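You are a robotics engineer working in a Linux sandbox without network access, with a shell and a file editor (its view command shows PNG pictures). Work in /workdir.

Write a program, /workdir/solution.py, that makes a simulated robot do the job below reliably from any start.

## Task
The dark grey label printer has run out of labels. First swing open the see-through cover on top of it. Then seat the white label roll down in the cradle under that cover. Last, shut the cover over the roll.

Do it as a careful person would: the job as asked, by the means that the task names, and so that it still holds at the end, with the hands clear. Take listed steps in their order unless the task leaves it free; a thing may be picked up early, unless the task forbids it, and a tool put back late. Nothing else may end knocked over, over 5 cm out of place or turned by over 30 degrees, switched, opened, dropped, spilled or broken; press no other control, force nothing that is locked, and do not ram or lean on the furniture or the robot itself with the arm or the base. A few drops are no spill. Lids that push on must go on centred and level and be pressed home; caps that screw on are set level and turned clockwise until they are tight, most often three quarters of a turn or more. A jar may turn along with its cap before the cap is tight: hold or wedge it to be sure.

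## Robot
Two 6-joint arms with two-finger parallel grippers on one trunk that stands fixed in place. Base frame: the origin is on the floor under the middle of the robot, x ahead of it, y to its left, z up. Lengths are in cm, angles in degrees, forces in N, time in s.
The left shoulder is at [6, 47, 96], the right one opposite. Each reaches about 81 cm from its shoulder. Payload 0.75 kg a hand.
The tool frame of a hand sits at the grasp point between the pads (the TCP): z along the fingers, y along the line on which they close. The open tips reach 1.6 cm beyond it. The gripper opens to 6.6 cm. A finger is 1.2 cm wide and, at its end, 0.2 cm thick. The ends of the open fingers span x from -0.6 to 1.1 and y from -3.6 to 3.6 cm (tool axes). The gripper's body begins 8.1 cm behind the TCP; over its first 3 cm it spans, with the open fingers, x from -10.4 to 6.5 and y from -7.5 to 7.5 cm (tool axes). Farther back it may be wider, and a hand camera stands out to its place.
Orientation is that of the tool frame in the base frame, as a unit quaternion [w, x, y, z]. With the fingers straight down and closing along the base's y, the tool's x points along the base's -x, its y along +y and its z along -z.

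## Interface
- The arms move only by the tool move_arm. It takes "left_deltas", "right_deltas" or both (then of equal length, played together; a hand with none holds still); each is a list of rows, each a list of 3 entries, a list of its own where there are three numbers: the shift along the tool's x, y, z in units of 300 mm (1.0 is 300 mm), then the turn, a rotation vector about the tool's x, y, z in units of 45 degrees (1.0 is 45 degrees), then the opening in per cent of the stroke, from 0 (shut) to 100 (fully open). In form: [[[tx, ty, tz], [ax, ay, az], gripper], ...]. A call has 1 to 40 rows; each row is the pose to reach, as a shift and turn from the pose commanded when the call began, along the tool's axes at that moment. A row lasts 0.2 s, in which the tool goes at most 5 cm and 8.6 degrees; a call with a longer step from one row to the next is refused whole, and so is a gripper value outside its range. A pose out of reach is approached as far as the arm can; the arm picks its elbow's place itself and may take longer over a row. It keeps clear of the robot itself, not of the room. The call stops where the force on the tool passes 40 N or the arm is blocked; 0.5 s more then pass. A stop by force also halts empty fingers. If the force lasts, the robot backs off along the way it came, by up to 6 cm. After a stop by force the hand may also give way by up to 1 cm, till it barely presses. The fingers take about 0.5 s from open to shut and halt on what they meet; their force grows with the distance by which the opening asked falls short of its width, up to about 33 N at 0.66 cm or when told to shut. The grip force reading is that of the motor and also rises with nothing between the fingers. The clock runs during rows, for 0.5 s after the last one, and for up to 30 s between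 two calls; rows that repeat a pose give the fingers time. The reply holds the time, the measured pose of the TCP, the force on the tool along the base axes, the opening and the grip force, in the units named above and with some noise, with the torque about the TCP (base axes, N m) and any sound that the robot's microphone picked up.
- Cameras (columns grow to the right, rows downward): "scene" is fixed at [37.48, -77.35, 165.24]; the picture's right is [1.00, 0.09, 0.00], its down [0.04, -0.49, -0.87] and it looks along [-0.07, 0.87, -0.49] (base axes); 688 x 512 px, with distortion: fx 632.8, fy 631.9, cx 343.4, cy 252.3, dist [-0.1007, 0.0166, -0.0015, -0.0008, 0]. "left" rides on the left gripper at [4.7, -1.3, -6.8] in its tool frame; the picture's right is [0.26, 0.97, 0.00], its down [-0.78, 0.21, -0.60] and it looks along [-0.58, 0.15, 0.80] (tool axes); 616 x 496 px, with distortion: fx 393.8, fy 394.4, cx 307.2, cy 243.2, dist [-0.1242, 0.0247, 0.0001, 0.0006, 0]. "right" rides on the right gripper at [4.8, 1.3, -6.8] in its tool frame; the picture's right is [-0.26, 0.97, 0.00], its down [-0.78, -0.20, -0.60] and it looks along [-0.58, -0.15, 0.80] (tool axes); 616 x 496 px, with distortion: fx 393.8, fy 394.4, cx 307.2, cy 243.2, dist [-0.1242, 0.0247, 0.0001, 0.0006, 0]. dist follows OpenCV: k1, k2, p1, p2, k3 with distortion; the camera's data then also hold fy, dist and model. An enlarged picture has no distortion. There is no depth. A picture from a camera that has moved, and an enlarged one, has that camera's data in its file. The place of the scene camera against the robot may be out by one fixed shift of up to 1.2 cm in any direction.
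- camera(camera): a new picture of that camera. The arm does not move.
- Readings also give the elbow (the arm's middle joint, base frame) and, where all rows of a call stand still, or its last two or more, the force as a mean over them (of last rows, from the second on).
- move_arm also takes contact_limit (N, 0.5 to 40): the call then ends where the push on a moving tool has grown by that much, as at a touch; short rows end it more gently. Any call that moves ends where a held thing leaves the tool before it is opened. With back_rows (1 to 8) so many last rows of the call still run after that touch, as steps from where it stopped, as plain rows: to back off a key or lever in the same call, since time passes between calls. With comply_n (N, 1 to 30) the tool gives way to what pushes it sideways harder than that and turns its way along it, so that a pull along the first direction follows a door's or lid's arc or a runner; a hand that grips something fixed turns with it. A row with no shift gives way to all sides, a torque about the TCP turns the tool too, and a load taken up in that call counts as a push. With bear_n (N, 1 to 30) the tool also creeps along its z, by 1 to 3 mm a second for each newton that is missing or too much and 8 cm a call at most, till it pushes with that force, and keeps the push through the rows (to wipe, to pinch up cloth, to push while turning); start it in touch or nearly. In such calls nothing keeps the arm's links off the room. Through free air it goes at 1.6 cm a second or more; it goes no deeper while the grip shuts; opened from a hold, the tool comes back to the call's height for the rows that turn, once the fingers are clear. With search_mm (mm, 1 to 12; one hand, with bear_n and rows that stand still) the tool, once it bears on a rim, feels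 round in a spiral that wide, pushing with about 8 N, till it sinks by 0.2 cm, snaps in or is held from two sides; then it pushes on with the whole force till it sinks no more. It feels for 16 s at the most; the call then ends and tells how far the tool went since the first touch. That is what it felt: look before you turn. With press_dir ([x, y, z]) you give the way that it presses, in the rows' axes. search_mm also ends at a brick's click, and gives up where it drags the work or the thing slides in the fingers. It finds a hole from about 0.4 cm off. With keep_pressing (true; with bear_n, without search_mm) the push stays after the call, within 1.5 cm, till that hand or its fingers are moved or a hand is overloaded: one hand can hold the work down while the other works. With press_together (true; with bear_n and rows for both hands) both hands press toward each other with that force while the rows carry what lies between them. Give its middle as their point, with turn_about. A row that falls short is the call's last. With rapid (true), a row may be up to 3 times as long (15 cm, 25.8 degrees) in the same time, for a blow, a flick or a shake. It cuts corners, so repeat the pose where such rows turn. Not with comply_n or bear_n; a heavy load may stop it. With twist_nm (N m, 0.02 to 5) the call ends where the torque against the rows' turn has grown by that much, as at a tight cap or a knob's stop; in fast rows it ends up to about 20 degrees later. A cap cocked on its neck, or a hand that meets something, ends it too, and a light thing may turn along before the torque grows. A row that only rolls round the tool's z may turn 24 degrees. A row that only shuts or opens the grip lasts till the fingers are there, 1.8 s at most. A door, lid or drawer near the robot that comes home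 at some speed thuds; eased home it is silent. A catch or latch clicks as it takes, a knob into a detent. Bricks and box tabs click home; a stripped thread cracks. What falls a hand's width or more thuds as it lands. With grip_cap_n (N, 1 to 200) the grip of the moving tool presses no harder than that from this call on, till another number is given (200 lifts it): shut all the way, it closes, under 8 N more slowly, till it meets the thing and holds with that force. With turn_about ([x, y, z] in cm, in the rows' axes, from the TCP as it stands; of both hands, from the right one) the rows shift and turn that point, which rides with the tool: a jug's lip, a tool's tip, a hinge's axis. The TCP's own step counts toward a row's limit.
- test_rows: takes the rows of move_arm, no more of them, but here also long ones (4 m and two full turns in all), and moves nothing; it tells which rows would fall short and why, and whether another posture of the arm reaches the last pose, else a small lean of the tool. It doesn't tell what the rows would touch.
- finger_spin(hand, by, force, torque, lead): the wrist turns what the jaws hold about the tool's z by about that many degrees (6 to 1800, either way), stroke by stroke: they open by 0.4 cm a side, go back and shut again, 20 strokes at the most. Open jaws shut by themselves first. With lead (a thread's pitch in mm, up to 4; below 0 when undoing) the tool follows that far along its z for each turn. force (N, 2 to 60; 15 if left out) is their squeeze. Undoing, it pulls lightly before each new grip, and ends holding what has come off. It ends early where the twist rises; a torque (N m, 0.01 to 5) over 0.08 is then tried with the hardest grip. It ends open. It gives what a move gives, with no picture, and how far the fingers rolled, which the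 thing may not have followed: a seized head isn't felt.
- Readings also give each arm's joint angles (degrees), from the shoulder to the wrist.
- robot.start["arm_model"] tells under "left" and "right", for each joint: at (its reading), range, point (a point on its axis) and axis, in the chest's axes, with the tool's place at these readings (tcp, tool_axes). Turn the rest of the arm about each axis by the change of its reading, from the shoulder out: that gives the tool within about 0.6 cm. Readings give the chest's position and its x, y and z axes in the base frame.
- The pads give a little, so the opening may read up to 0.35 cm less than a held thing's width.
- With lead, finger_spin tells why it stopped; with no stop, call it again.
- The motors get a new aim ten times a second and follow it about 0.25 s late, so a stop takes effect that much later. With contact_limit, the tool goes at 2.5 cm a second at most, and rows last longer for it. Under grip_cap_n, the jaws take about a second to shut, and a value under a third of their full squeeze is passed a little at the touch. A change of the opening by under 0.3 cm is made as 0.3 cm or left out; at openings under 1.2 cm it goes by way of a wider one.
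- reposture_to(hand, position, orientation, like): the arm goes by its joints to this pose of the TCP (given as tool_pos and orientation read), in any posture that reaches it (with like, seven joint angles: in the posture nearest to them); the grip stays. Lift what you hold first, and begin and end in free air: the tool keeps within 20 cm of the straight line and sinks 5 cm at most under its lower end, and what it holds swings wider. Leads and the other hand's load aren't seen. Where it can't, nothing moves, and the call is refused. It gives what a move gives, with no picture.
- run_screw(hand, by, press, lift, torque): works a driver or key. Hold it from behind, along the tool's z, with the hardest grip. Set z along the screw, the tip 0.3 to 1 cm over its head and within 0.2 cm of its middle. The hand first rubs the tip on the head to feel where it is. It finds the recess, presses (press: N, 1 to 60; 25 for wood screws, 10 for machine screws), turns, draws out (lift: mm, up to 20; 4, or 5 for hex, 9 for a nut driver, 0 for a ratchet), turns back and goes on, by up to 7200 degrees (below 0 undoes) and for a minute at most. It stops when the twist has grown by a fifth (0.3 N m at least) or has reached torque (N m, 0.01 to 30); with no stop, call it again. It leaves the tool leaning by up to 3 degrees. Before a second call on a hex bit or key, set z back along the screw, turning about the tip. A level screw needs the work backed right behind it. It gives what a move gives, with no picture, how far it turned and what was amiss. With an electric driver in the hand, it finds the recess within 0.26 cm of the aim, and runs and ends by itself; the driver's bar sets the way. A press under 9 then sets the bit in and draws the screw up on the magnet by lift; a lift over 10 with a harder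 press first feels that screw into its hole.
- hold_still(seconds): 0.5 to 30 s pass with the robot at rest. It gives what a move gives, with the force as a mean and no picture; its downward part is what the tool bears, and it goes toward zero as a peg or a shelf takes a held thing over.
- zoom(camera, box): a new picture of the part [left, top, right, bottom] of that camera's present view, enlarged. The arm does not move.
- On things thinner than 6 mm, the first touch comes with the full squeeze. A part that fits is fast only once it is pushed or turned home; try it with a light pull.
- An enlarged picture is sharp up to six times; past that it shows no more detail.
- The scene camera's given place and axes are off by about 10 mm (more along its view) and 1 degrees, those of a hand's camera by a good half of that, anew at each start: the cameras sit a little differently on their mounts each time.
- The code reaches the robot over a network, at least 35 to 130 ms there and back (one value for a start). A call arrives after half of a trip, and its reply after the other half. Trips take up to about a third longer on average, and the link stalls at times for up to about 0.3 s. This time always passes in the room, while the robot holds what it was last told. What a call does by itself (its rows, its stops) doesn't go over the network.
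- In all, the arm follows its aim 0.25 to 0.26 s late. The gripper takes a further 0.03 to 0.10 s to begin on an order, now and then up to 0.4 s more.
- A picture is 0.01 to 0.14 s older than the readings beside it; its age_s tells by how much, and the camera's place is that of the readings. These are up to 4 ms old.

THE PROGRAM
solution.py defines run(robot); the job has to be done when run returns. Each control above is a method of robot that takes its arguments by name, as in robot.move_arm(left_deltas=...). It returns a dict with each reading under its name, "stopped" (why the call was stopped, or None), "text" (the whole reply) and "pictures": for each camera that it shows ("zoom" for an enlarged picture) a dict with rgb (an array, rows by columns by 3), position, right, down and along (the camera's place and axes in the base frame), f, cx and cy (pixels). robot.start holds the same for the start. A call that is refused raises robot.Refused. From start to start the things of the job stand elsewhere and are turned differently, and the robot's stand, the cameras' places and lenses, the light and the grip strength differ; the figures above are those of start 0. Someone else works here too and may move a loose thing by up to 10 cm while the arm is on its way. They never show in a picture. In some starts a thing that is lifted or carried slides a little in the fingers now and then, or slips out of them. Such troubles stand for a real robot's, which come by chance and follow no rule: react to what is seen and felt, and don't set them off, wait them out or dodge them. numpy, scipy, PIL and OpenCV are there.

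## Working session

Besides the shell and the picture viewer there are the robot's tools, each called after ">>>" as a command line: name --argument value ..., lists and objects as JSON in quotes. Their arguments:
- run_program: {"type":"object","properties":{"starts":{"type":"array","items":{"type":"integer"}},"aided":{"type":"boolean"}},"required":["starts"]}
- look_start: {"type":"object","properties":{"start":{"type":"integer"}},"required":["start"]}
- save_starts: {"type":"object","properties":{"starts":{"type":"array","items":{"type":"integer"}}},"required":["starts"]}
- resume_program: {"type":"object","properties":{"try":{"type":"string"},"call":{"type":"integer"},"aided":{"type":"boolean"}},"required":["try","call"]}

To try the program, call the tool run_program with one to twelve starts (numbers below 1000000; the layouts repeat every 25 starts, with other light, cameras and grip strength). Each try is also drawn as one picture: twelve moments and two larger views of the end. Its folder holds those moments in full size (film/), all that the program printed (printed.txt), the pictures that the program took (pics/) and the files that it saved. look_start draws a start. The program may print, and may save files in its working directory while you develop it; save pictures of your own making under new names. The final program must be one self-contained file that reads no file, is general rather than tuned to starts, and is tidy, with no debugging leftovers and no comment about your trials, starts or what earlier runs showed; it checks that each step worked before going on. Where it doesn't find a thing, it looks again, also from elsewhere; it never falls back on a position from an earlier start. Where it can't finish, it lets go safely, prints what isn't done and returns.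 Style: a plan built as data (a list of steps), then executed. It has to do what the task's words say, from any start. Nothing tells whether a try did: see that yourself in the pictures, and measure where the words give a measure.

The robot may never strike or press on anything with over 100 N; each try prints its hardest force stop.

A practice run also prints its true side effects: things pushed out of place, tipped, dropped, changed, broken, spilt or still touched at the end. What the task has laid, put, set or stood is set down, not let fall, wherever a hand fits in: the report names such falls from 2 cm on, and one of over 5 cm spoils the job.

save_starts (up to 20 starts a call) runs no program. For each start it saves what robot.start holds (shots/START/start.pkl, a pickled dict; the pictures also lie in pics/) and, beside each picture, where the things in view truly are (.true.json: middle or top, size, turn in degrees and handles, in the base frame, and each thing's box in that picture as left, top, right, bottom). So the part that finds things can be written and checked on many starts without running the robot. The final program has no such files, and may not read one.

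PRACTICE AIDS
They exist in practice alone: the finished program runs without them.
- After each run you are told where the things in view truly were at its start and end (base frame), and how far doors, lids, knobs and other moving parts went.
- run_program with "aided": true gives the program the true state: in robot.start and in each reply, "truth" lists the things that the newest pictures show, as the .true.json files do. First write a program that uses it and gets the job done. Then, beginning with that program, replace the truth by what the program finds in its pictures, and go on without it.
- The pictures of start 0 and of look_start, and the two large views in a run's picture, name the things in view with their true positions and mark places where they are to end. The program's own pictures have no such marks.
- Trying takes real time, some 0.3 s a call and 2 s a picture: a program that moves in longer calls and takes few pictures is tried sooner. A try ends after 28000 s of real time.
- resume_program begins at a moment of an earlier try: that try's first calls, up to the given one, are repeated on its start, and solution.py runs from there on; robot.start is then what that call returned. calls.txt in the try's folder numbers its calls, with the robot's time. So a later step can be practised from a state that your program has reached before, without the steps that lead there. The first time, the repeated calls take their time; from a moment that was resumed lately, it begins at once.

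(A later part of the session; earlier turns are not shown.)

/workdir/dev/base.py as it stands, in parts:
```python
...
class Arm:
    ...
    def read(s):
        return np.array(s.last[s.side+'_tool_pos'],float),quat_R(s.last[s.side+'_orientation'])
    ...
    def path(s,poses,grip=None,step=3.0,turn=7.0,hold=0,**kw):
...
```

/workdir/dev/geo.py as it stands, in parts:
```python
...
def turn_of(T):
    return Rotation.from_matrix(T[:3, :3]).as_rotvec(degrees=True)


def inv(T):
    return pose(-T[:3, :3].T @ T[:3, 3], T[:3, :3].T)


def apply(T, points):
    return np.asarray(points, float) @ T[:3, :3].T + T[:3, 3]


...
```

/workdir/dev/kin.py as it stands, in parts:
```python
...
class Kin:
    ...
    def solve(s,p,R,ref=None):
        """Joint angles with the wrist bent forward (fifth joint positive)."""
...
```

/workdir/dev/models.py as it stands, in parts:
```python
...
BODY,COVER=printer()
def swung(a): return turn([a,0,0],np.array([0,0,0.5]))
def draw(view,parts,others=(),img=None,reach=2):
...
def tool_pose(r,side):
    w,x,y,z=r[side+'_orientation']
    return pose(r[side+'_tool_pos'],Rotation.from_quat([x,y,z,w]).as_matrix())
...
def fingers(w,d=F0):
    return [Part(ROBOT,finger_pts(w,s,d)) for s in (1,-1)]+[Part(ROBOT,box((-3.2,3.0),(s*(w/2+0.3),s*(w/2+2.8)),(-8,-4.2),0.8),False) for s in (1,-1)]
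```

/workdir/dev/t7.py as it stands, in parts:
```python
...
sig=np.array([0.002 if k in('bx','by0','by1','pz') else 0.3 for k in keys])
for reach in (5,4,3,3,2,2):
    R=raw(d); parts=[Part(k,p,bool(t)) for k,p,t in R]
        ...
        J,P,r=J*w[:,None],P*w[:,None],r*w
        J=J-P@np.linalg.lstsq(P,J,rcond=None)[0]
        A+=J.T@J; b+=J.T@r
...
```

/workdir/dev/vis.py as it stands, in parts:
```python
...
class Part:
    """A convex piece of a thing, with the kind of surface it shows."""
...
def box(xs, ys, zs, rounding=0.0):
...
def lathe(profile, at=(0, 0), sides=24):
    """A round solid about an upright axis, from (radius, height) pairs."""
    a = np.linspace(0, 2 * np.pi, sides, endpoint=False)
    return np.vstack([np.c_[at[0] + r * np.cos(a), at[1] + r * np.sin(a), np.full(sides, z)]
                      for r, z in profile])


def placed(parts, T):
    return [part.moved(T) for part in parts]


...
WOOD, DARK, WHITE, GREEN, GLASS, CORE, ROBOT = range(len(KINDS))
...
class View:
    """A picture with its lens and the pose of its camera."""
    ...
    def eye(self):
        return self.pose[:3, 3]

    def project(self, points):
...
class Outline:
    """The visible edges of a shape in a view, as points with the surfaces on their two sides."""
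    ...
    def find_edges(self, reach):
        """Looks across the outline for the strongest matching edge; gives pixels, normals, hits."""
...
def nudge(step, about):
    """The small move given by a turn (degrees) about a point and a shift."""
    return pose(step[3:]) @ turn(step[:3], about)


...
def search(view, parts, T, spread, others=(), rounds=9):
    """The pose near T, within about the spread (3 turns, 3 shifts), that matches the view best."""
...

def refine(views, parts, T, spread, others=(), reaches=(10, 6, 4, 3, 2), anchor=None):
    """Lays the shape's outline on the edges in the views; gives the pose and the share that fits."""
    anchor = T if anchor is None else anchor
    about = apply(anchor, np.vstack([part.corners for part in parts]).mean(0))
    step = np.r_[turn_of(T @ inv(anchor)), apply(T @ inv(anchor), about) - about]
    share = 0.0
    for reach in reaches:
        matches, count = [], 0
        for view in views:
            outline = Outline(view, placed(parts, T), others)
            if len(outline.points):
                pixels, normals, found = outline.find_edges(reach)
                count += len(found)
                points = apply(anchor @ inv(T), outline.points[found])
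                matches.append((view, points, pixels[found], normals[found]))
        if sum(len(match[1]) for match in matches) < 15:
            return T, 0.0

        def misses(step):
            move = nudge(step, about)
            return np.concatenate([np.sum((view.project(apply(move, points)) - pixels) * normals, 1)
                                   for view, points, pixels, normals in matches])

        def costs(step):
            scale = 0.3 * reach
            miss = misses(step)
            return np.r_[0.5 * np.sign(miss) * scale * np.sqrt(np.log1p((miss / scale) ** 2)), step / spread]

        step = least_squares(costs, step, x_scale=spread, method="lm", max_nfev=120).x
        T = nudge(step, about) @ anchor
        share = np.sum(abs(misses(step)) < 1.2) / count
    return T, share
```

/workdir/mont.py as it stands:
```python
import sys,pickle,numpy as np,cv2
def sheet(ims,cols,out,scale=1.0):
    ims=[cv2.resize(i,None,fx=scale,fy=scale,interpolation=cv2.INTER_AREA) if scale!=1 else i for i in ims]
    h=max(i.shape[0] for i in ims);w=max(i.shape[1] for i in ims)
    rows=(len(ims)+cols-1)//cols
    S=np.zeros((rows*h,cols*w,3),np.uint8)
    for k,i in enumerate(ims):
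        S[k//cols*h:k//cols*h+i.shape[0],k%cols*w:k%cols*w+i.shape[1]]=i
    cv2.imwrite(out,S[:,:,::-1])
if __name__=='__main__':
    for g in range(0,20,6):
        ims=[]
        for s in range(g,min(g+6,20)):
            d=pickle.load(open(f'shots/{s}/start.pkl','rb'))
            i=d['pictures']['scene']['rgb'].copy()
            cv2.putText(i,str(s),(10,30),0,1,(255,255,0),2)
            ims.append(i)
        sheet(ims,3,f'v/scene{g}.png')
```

View /workdir/v/a.png

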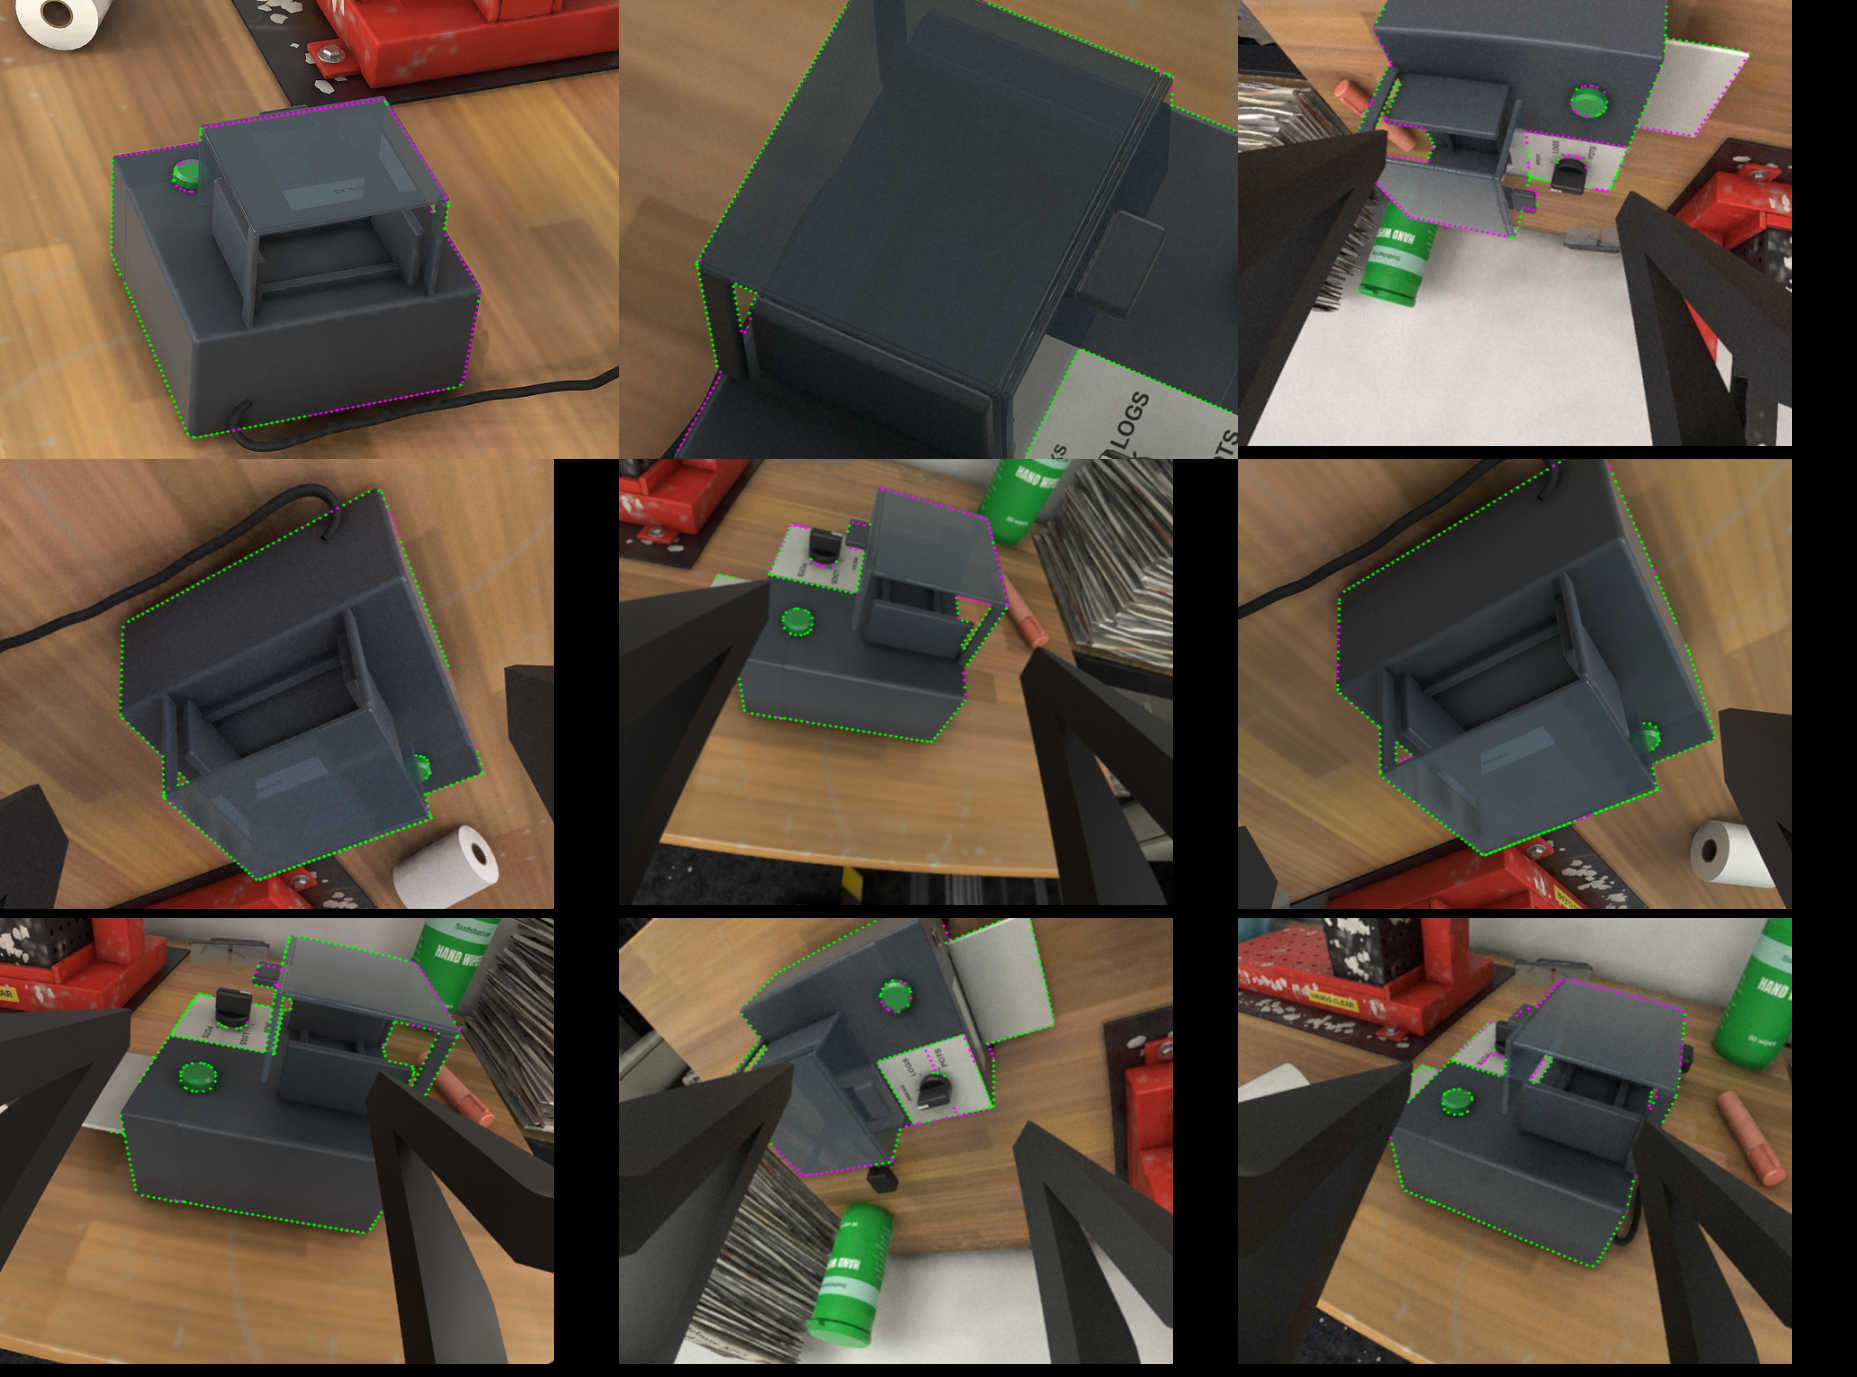

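```bash
cd /workdir/dev; python3 - <<'E'
s=open('vis.py').read()
i=s.index('def refine(')
s=s[:i]+'''def refine(views, parts, T, spread, others=(), reaches=(10, 6, 4, 3, 2), anchor=None):
    """Lays the shape's outline on the edges in the views; gives the pose and the share that fits."""
    anchor = T if anchor is None else anchor
    middle = np.vstack([part.corners for part in parts]).mean(0)
    spread = np.asarray(spread, float)
    share = 0.0
    for reach in reaches:
        about = apply(T, middle)
        slopes, misses, count = [], [], 0
        for view in views:
            outline = Outline(view, placed(parts, T), others)
            if len(outline.points):
                pixels, normals, found = outline.find_edges(reach)
                count += len(found)
                points, normals = outline.points[found], normals[found]
                now = view.project(points)
                slope = np.stack([np.sum((view.project(points + 1e-3 * axis) - now) * normals, 1) / 1e-3
                                  for axis in np.eye(3)], axis=1)
                slopes.append(np.c_[np.radians(np.cross(points - about, slope)), slope])
                misses.append(np.sum((pixels[found] - now) * normals, 1))
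        if sum(map(len, misses)) < 15:
            return T, 0.0
        slopes, misses = np.vstack(slopes), np.concatenate(misses)
        strayed = np.r_[turn_of(T @ inv(anchor)), about - apply(anchor, middle)]
        step = np.zeros(6)
        for _ in range(12):
            weighted = slopes.T * 0.25 / (1 + ((misses - slopes @ step) / (0.3 * reach)) ** 2)
            step = np.linalg.solve(weighted @ slopes + np.diag(spread ** -2), weighted @ misses - strayed / spread ** 2)
        T = nudge(step, about) @ T
        share = np.sum(abs(misses - slopes @ step) < 1.2) / count
    return T, share
'''
open('vis.py','w').write(s)
E
sed -i "s/for reach in (5,4,3,3,2,2):/for reach in (5,4,3,3,2,2,2):/; s/J=J-P@np.linalg.lstsq(P,J,rcond=None)\[0\]/J=J-P@np.linalg.lstsq(P,J,rcond=None)[0]/" t7.py; python3 t7.py
```

```text
61
5 0.7240628150304947
4 0.870811112711307
3 0.905924761695807
3 0.9078178342389097
2 0.9093409002080624
2 0.9102364093615013
2 0.9103257979185676
bx=8.50(0.00), by0=0.00(0.00), by1=17.00(0.00), bz=-7.88(0.01), br=0.43(0.02), fr=0.25(0.02), fx=8.51(0.01), px0=0.30(0.01), px1=8.11(0.01), py0=9.09(0.01), py1=16.89(0.01), pz=0.03(0.00), btr=1.07(0.01), btz=0.62(0.02), btr2=0.92(0.12), bth=0.76(0.10), cx=5.45(0.01), cy0=0.03(0.01), cy1=9.54(0.01), cz=7.02(0.01), wz=1.52(0.02), tx=1.46(0.02), ty0=9.86(0.11), ty=11.16(0.01), tz0=5.49(0.03), tz1=6.06(0.02), yx=4.99(0.01), yy=23.47(0.02), yz=-5.42(0.02), yt=0.20(0.04), kx=4.87(0.02), ky0=1.00(0.02), ky1=8.48(0.05), kz=3.86(0.02), dr=1.19(0.02), dz=0.70(0.30), ox=5.45(0.01), ox0=5.15(0.02), oy0=0.04(0.02), oy=0.90(0.02)
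```

View /workdir/v/a.png

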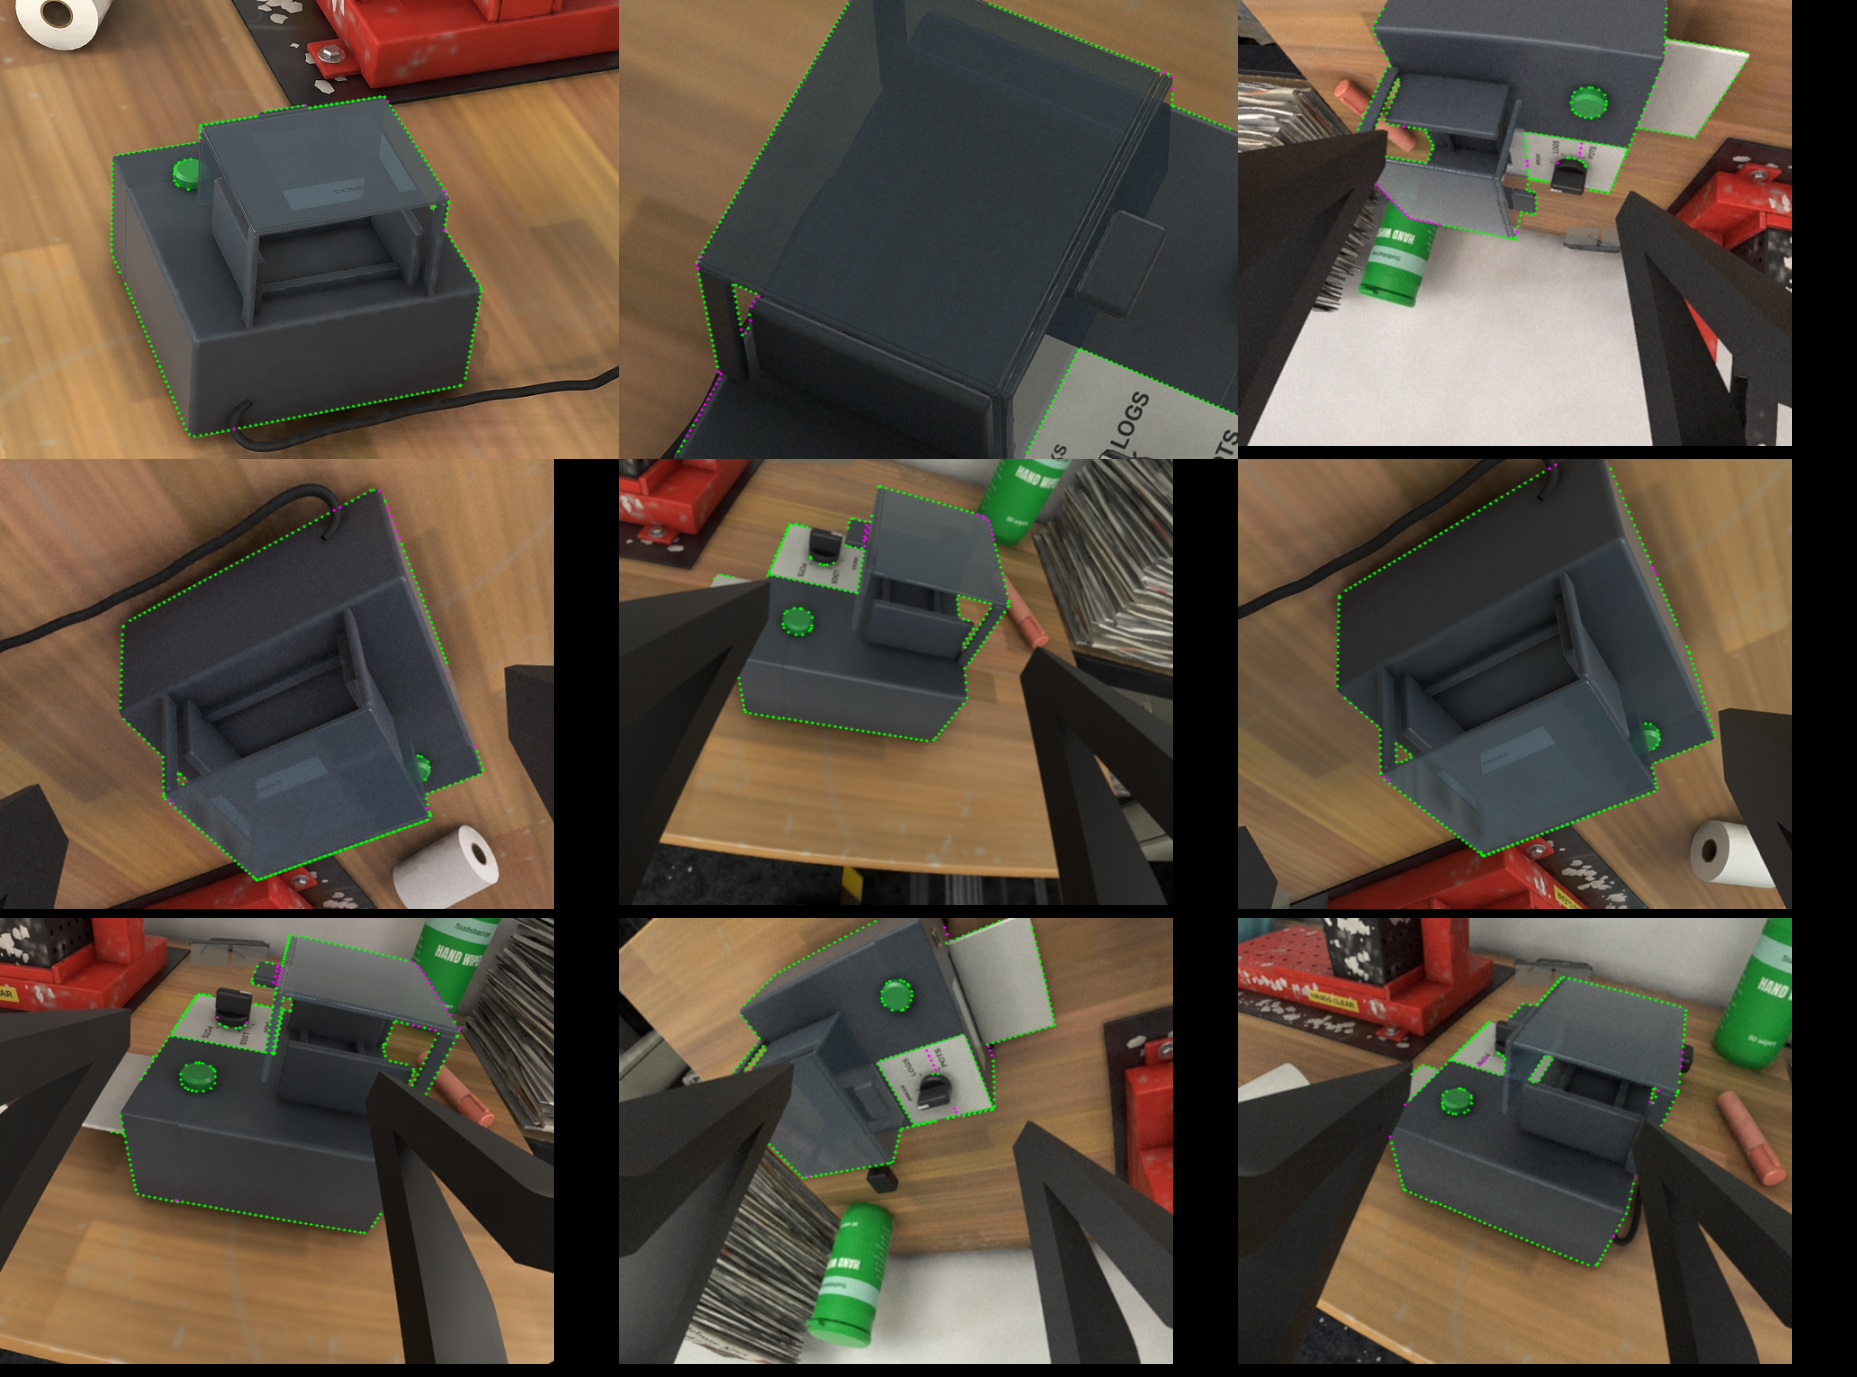

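```bash
cd /workdir/dev; python3 - <<'E'
s=open('models.py').read()
i=s.index('D0='); j=s.index('def swung')
s=s[:i]+'''BODY = [
    Part(DARK, box((-8.5, 8.5), (0, 14.5), (-7.88, 0), 0.43)),
    Part(DARK, box((-8.5, 8.5), (13.5, 17), (-7.88, 0), 0.25)),
    Part(WHITE, box((0.3, 8.1), (9.1, 16.9), (0, 0.03))),
    Part(WHITE, box((-5, 5), (17, 23.48), (-5.62, -5.42))),
    Part(GREEN, lathe([(1.07, 0), (1.07, 0.62), (0.92, 0.78)], (-4.5, 13.5))),
    Part(DARK, lathe([(1.3, 0), (1.3, 2.6)], (4.2, 13), 12), traced=False),
    Part(DARK, box((-4.88, -4.2), (1.0, 8.5), (0, 3.9), 0.15)),
    Part(DARK, box((4.2, 4.88), (1.0, 8.5), (0, 3.9), 0.15)),
]
COVER = [
    Part(GLASS, box((-5.45, 5.45), (0.03, 9.54), (6.72, 7.02))),
    Part(GLASS, box((-5.45, 5.45), (9.24, 9.54), (1.52, 7.02))),
    Part(DARK, box((-1.46, 1.46), (9.6, 11.16), (5.5, 6.06), 0.15)),
    Part(DARK, box((-5.45, -5.15), (0.04, 0.9), (0.1, 6.72))),
    Part(DARK, box((5.15, 5.45), (0.04, 0.9), (0.1, 6.72))),
]
'''+s[j:]
open('models.py','w').write(s)
E
python3 t4.py | grep -E "mount|^(a|c|f|r1|rz) "; python3 t5.py | grep -A1 -E " all|joints\+mount"; sed -i 's/^sheet(.*$//' t3.py; time python3 t3.py | tail -9
```

```text
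mount 8 0.5089259931489446 0.7375328083989501 [ 0.23 -0.22  0.73] [-0.1  -0.05 -0.12]
c 0.44 0.87 rot [ 0.84 -4.64 -4.28] tcp [-0.12 -0.47 -0.18]
f 0.75 0.96 rot [ 4.47 -2.05 -4.99] tcp [-1.12 -1.46  0.77]
r1 0.73 0.87 rot [-3.05 -0.7   2.48] tcp [ 0.18 -0.01  0.15]
rz 0.75 0.96 rot [-3.14 -1.07  2.22] tcp [-0.03  0.04  0.13]
rz 0.75 0.97 rot [-3.14 -1.07  2.26] tcp [-0.02  0.02  0.13]
mount 0 0.49940333131432835 0.8456464379947229 [0.14 0.58 0.03] [ 0.4   0.06 -0.91]
a 0.62 0.88 rot [ 2.6  -2.64  1.78] tcp [ 0.07 -0.58 -0.63]
c 0.49 0.88 rot [ 3.03 -2.87  1.07] tcp [ 0.15 -0.27 -0.47]
f 0.71 0.96 rot [-0.92 -4.16 -3.32] tcp [-1.07 -1.91  1.1 ]
r1 0.70 0.94 rot [-0.23 -2.14  0.17] tcp [-1.01  0.93  0.03]
rz 0.68 0.97 rot [-0.29 -2.2   0.09] tcp [-1.06  0.91  0.06]
rz 0.68 0.99 rot [-0.28 -2.21  0.09] tcp [-1.06  0.92  0.06]
mount 4 0.472576232202701 0.40446304044630405 [-0.15 -0.25  1.44] [ 0.24 -0.18  1.66]
a 0.53 0.91 rot [-0.99 -2.77 -3.37] tcp [ 0.37 -0.36 -1.51]
c 0.33 0.85 rot [-1.12 -2.2  -3.85] tcp [ 0.56 -0.96 -1.15]
f 0.84 0.95 rot [ 4.74  0.82 -2.72] tcp [ 0.93 -0.69 -1.14]
r1 0.68 0.84 rot [3.83 1.62 1.26] tcp [-0.02 -0.81  1.07]
rz 0.70 0.96 rot [3.92 1.41 1.01] tcp [-0.19 -0.86  1.02]
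rz 0.70 0.95 rot [3.92 1.44 1.02] tcp [-0.17 -0.87  1.02]
mount 15 0.5185283345933897 0.7907894736842105 [-0.01  0.03  0.37] [-0.4   0.52 -0.13]
c 0.53 0.85 rot [ 0.41  1.09 -0.7 ] tcp [ 0.03  0.35 -0.09]
f 0.78 0.94 rot [ 0.07 -0.12  1.26] tcp [0.46 0.5  0.34]
r1 0.67 0.85 rot [-1.8  -1.14 -2.44] tcp [ 0.41  0.76 -0.6 ]
rz 0.69 0.96 rot [-1.86 -1.37 -2.66] tcp [ 0.24  0.74 -0.56]
rz 0.70 0.96 rot [-1.87 -1.36 -2.64] tcp [ 0.25  0.75 -0.57]
8 joints+mount [ 1.58  0.22 -0.02 -2.43 -1.69 -4.78  0.29 -0.4   0.07  0.18  0.02 -0.24  0.   -0.   -0.   -0.    0.   -0.  ] 
   rms [0.14 0.39 0.17 0.14 0.1  0.07]
--
8 all [ 0.73 -0.07 -0.44 -2.4  -2.1  -1.8   0.17  0.01  3.77  0.09  0.05  0.01  0.12  0.24 -0.08 -0.89 -0.16 -0.13] 
   rms [0.07 0.05 0.07 0.02 0.03 0.02]
--
0 joints+mount [ 2.05  1.   -0.73 -4.4  -1.17  1.09  0.38 -0.24 -0.03  0.14 -0.05 -0.21  0.   -0.   -0.   -0.   -0.   -0.  ] 
   rms [0.17 0.48 0.36 0.23 0.08 0.09]
--
0 all [ 1.08  0.54 -0.41 -4.17 -1.53  0.24  0.04  0.02 -0.44  0.09 -0.02 -0.05  0.   -0.33 -0.11 -0.62 -0.45 -0.17] 
   rms [0.06 0.07 0.07 0.02 0.03 0.02]
--
4 joints+mount [-0.04  0.14  0.43  0.01 -0.92 -4.76 -0.16 -0.62  0.07 -0.26  0.44  1.16  0.   -0.    0.   -0.   -0.    0.  ] 
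   rms [0.13 0.1  0.12 0.06 0.06 0.04]
--
4 all [-0.13  0.13  0.76  0.1  -0.93 -1.59 -0.25 -0.73  3.21 -0.36  0.5   1.24 -0.15 -0.27  0.01 -0.05 -0.14  0.05] 
   rms [0.06 0.05 0.06 0.03 0.03 0.02]
--
15 joints+mount [-0.32 -0.03 -0.45  0.07  1.15 -0.22 -0.04  0.04  0.01  0.06  0.06  0.17 -0.    0.    0.    0.    0.    0.  ] 
   rms [0.12 0.25 0.2  0.09 0.04 0.06]
--
15 all [ 0.06 -0.11 -0.29 -0.2   1.41 -0.04  0.06 -0.12  0.1   0.06  0.    0.01 -0.21  0.27 -0.01  0.33  0.01 -0.09] 
   rms [0.06 0.06 0.03 0.01 0.02 0.02]
3 0.41661699405066177 {'xa': -0.148, 'xb': 0.846, 'y0': -0.008, 't': 0.195, 'z': 1.606, 'xa2': -2.247, 'xb2': 2.005, 'yi': 0.586, 'yo': 2.748, 'yo2': 2.76}
2 0.35124499933486736 {'xa': -0.149, 'xb': 0.844, 'y0': -0.009, 't': 0.195, 'z': 1.606, 'xa2': -2.246, 'xb2': 2.0, 'yi': 0.584, 'yo': 2.756, 'yo2': 2.76}
[ 0.17 -0.    0.11 -0.    0.04  0.04] [0.37 0.39 0.42 0.55 0.35 0.51]
[[ 0.06  0.23 -0.96  0.06 -0.2  -0.1 ]
 [ 0.42  0.31  0.59  0.21 -0.23  0.36]
 [ 0.14  0.41 -0.33  0.46  0.37  0.35]
 [ 0.29 -0.88  0.76  0.04 -0.52 -0.04]
 [ 0.22  0.32 -0.07  0.47 -0.78  0.22]
 [-0.66  0.64  0.63  0.73  0.17 -0.68]]
real	0m24.300s
user	0m28.381s
sys	0m1.020s
```

```bash
cd /workdir/dev; cat > t8.py <<'E'
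import pickle,time,sys
sys.path.insert(0,'..')
from mont import sheet
from models import *
np.set_printoptions(precision=3, suppress=True, linewidth=200)
SP=np.array([.6,.6,.6,.55,.55,.55]); ims=[]
F=fingers(6.6,dict(xa=-0.15,xb=0.845,y0=-0.01,t=0.2,z=1.606,xa2=-2.246,xb2=2.0,yi=0.585,yo=2.756,yo2=2.756))
s=4
P,am,log=pickle.load(open(f'../runs/006_start{s}/log.pkl','rb'))
d=pickle.load(open(f'../shots/{s}/start.pkl','rb'))
print({k:v for k,v in d['pictures']['left'].items() if k!='rgb'})
vs=[]
for r,p in [(d,d['pictures']['left'])]+[(x[2],x[3]) for x in log[:5]]:
    v=View(p); v.pose=inv(tool_pose(r,'left'))@v.pose; vs.append(v)
for v in vs:
    M,sc=search(v,F[:2],np.eye(4),SP); M,sh=refine(vs,F,M,SP,anchor=np.eye(4))
    print('mount',s,sc,sh,turn_of(M),apply(M,vs[0].eye)-vs[0].eye)
    ims.append(draw(v,placed(F,M)))
sheet(ims,3,'../v/a.png',0.8)
E
python3 t8.py
```

```text
{'position': array([ 24.5 ,  18.82, 127.85]), 'right': array([-0.254,  0.967,  0.006]), 'down': array([0.78 , 0.201, 0.593]), 'along': array([ 0.572,  0.155, -0.805]), 'f': 393.8, 'cx': 307.2, 'cy': 243.2, 'fy': 394.4, 'dist': array([-0.124,  0.025,  0.   ,  0.001,  0.   ]), 'model': 'radial', 'age_s': 0.017}
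mount 4 0.48307875812152923 0.4331065759637188 [-0.461 -0.214  1.136] [ 0.221 -0.304  1.47 ]
mount 4 0.37691447842156917 0.5807522123893806 [-0.203  0.314 -0.926] [ 0.433 -0.93   0.184]
mount 4 0.36155418197889977 0.6736035049288062 [0.208 0.36  0.094] [ 0.477 -0.749  0.255]
mount 4 0.4012513561636961 0.5877777777777777 [-0.276  0.327 -1.189] [ 0.419 -0.974  0.155]
mount 4 0.3829692862484171 0.677277716794731 [0.204 0.367 0.088] [ 0.477 -0.75   0.256]
mount 4 0.3758308436258501 0.5730211817168339 [-0.319  0.366 -1.346] [ 0.407 -1.     0.135]
```

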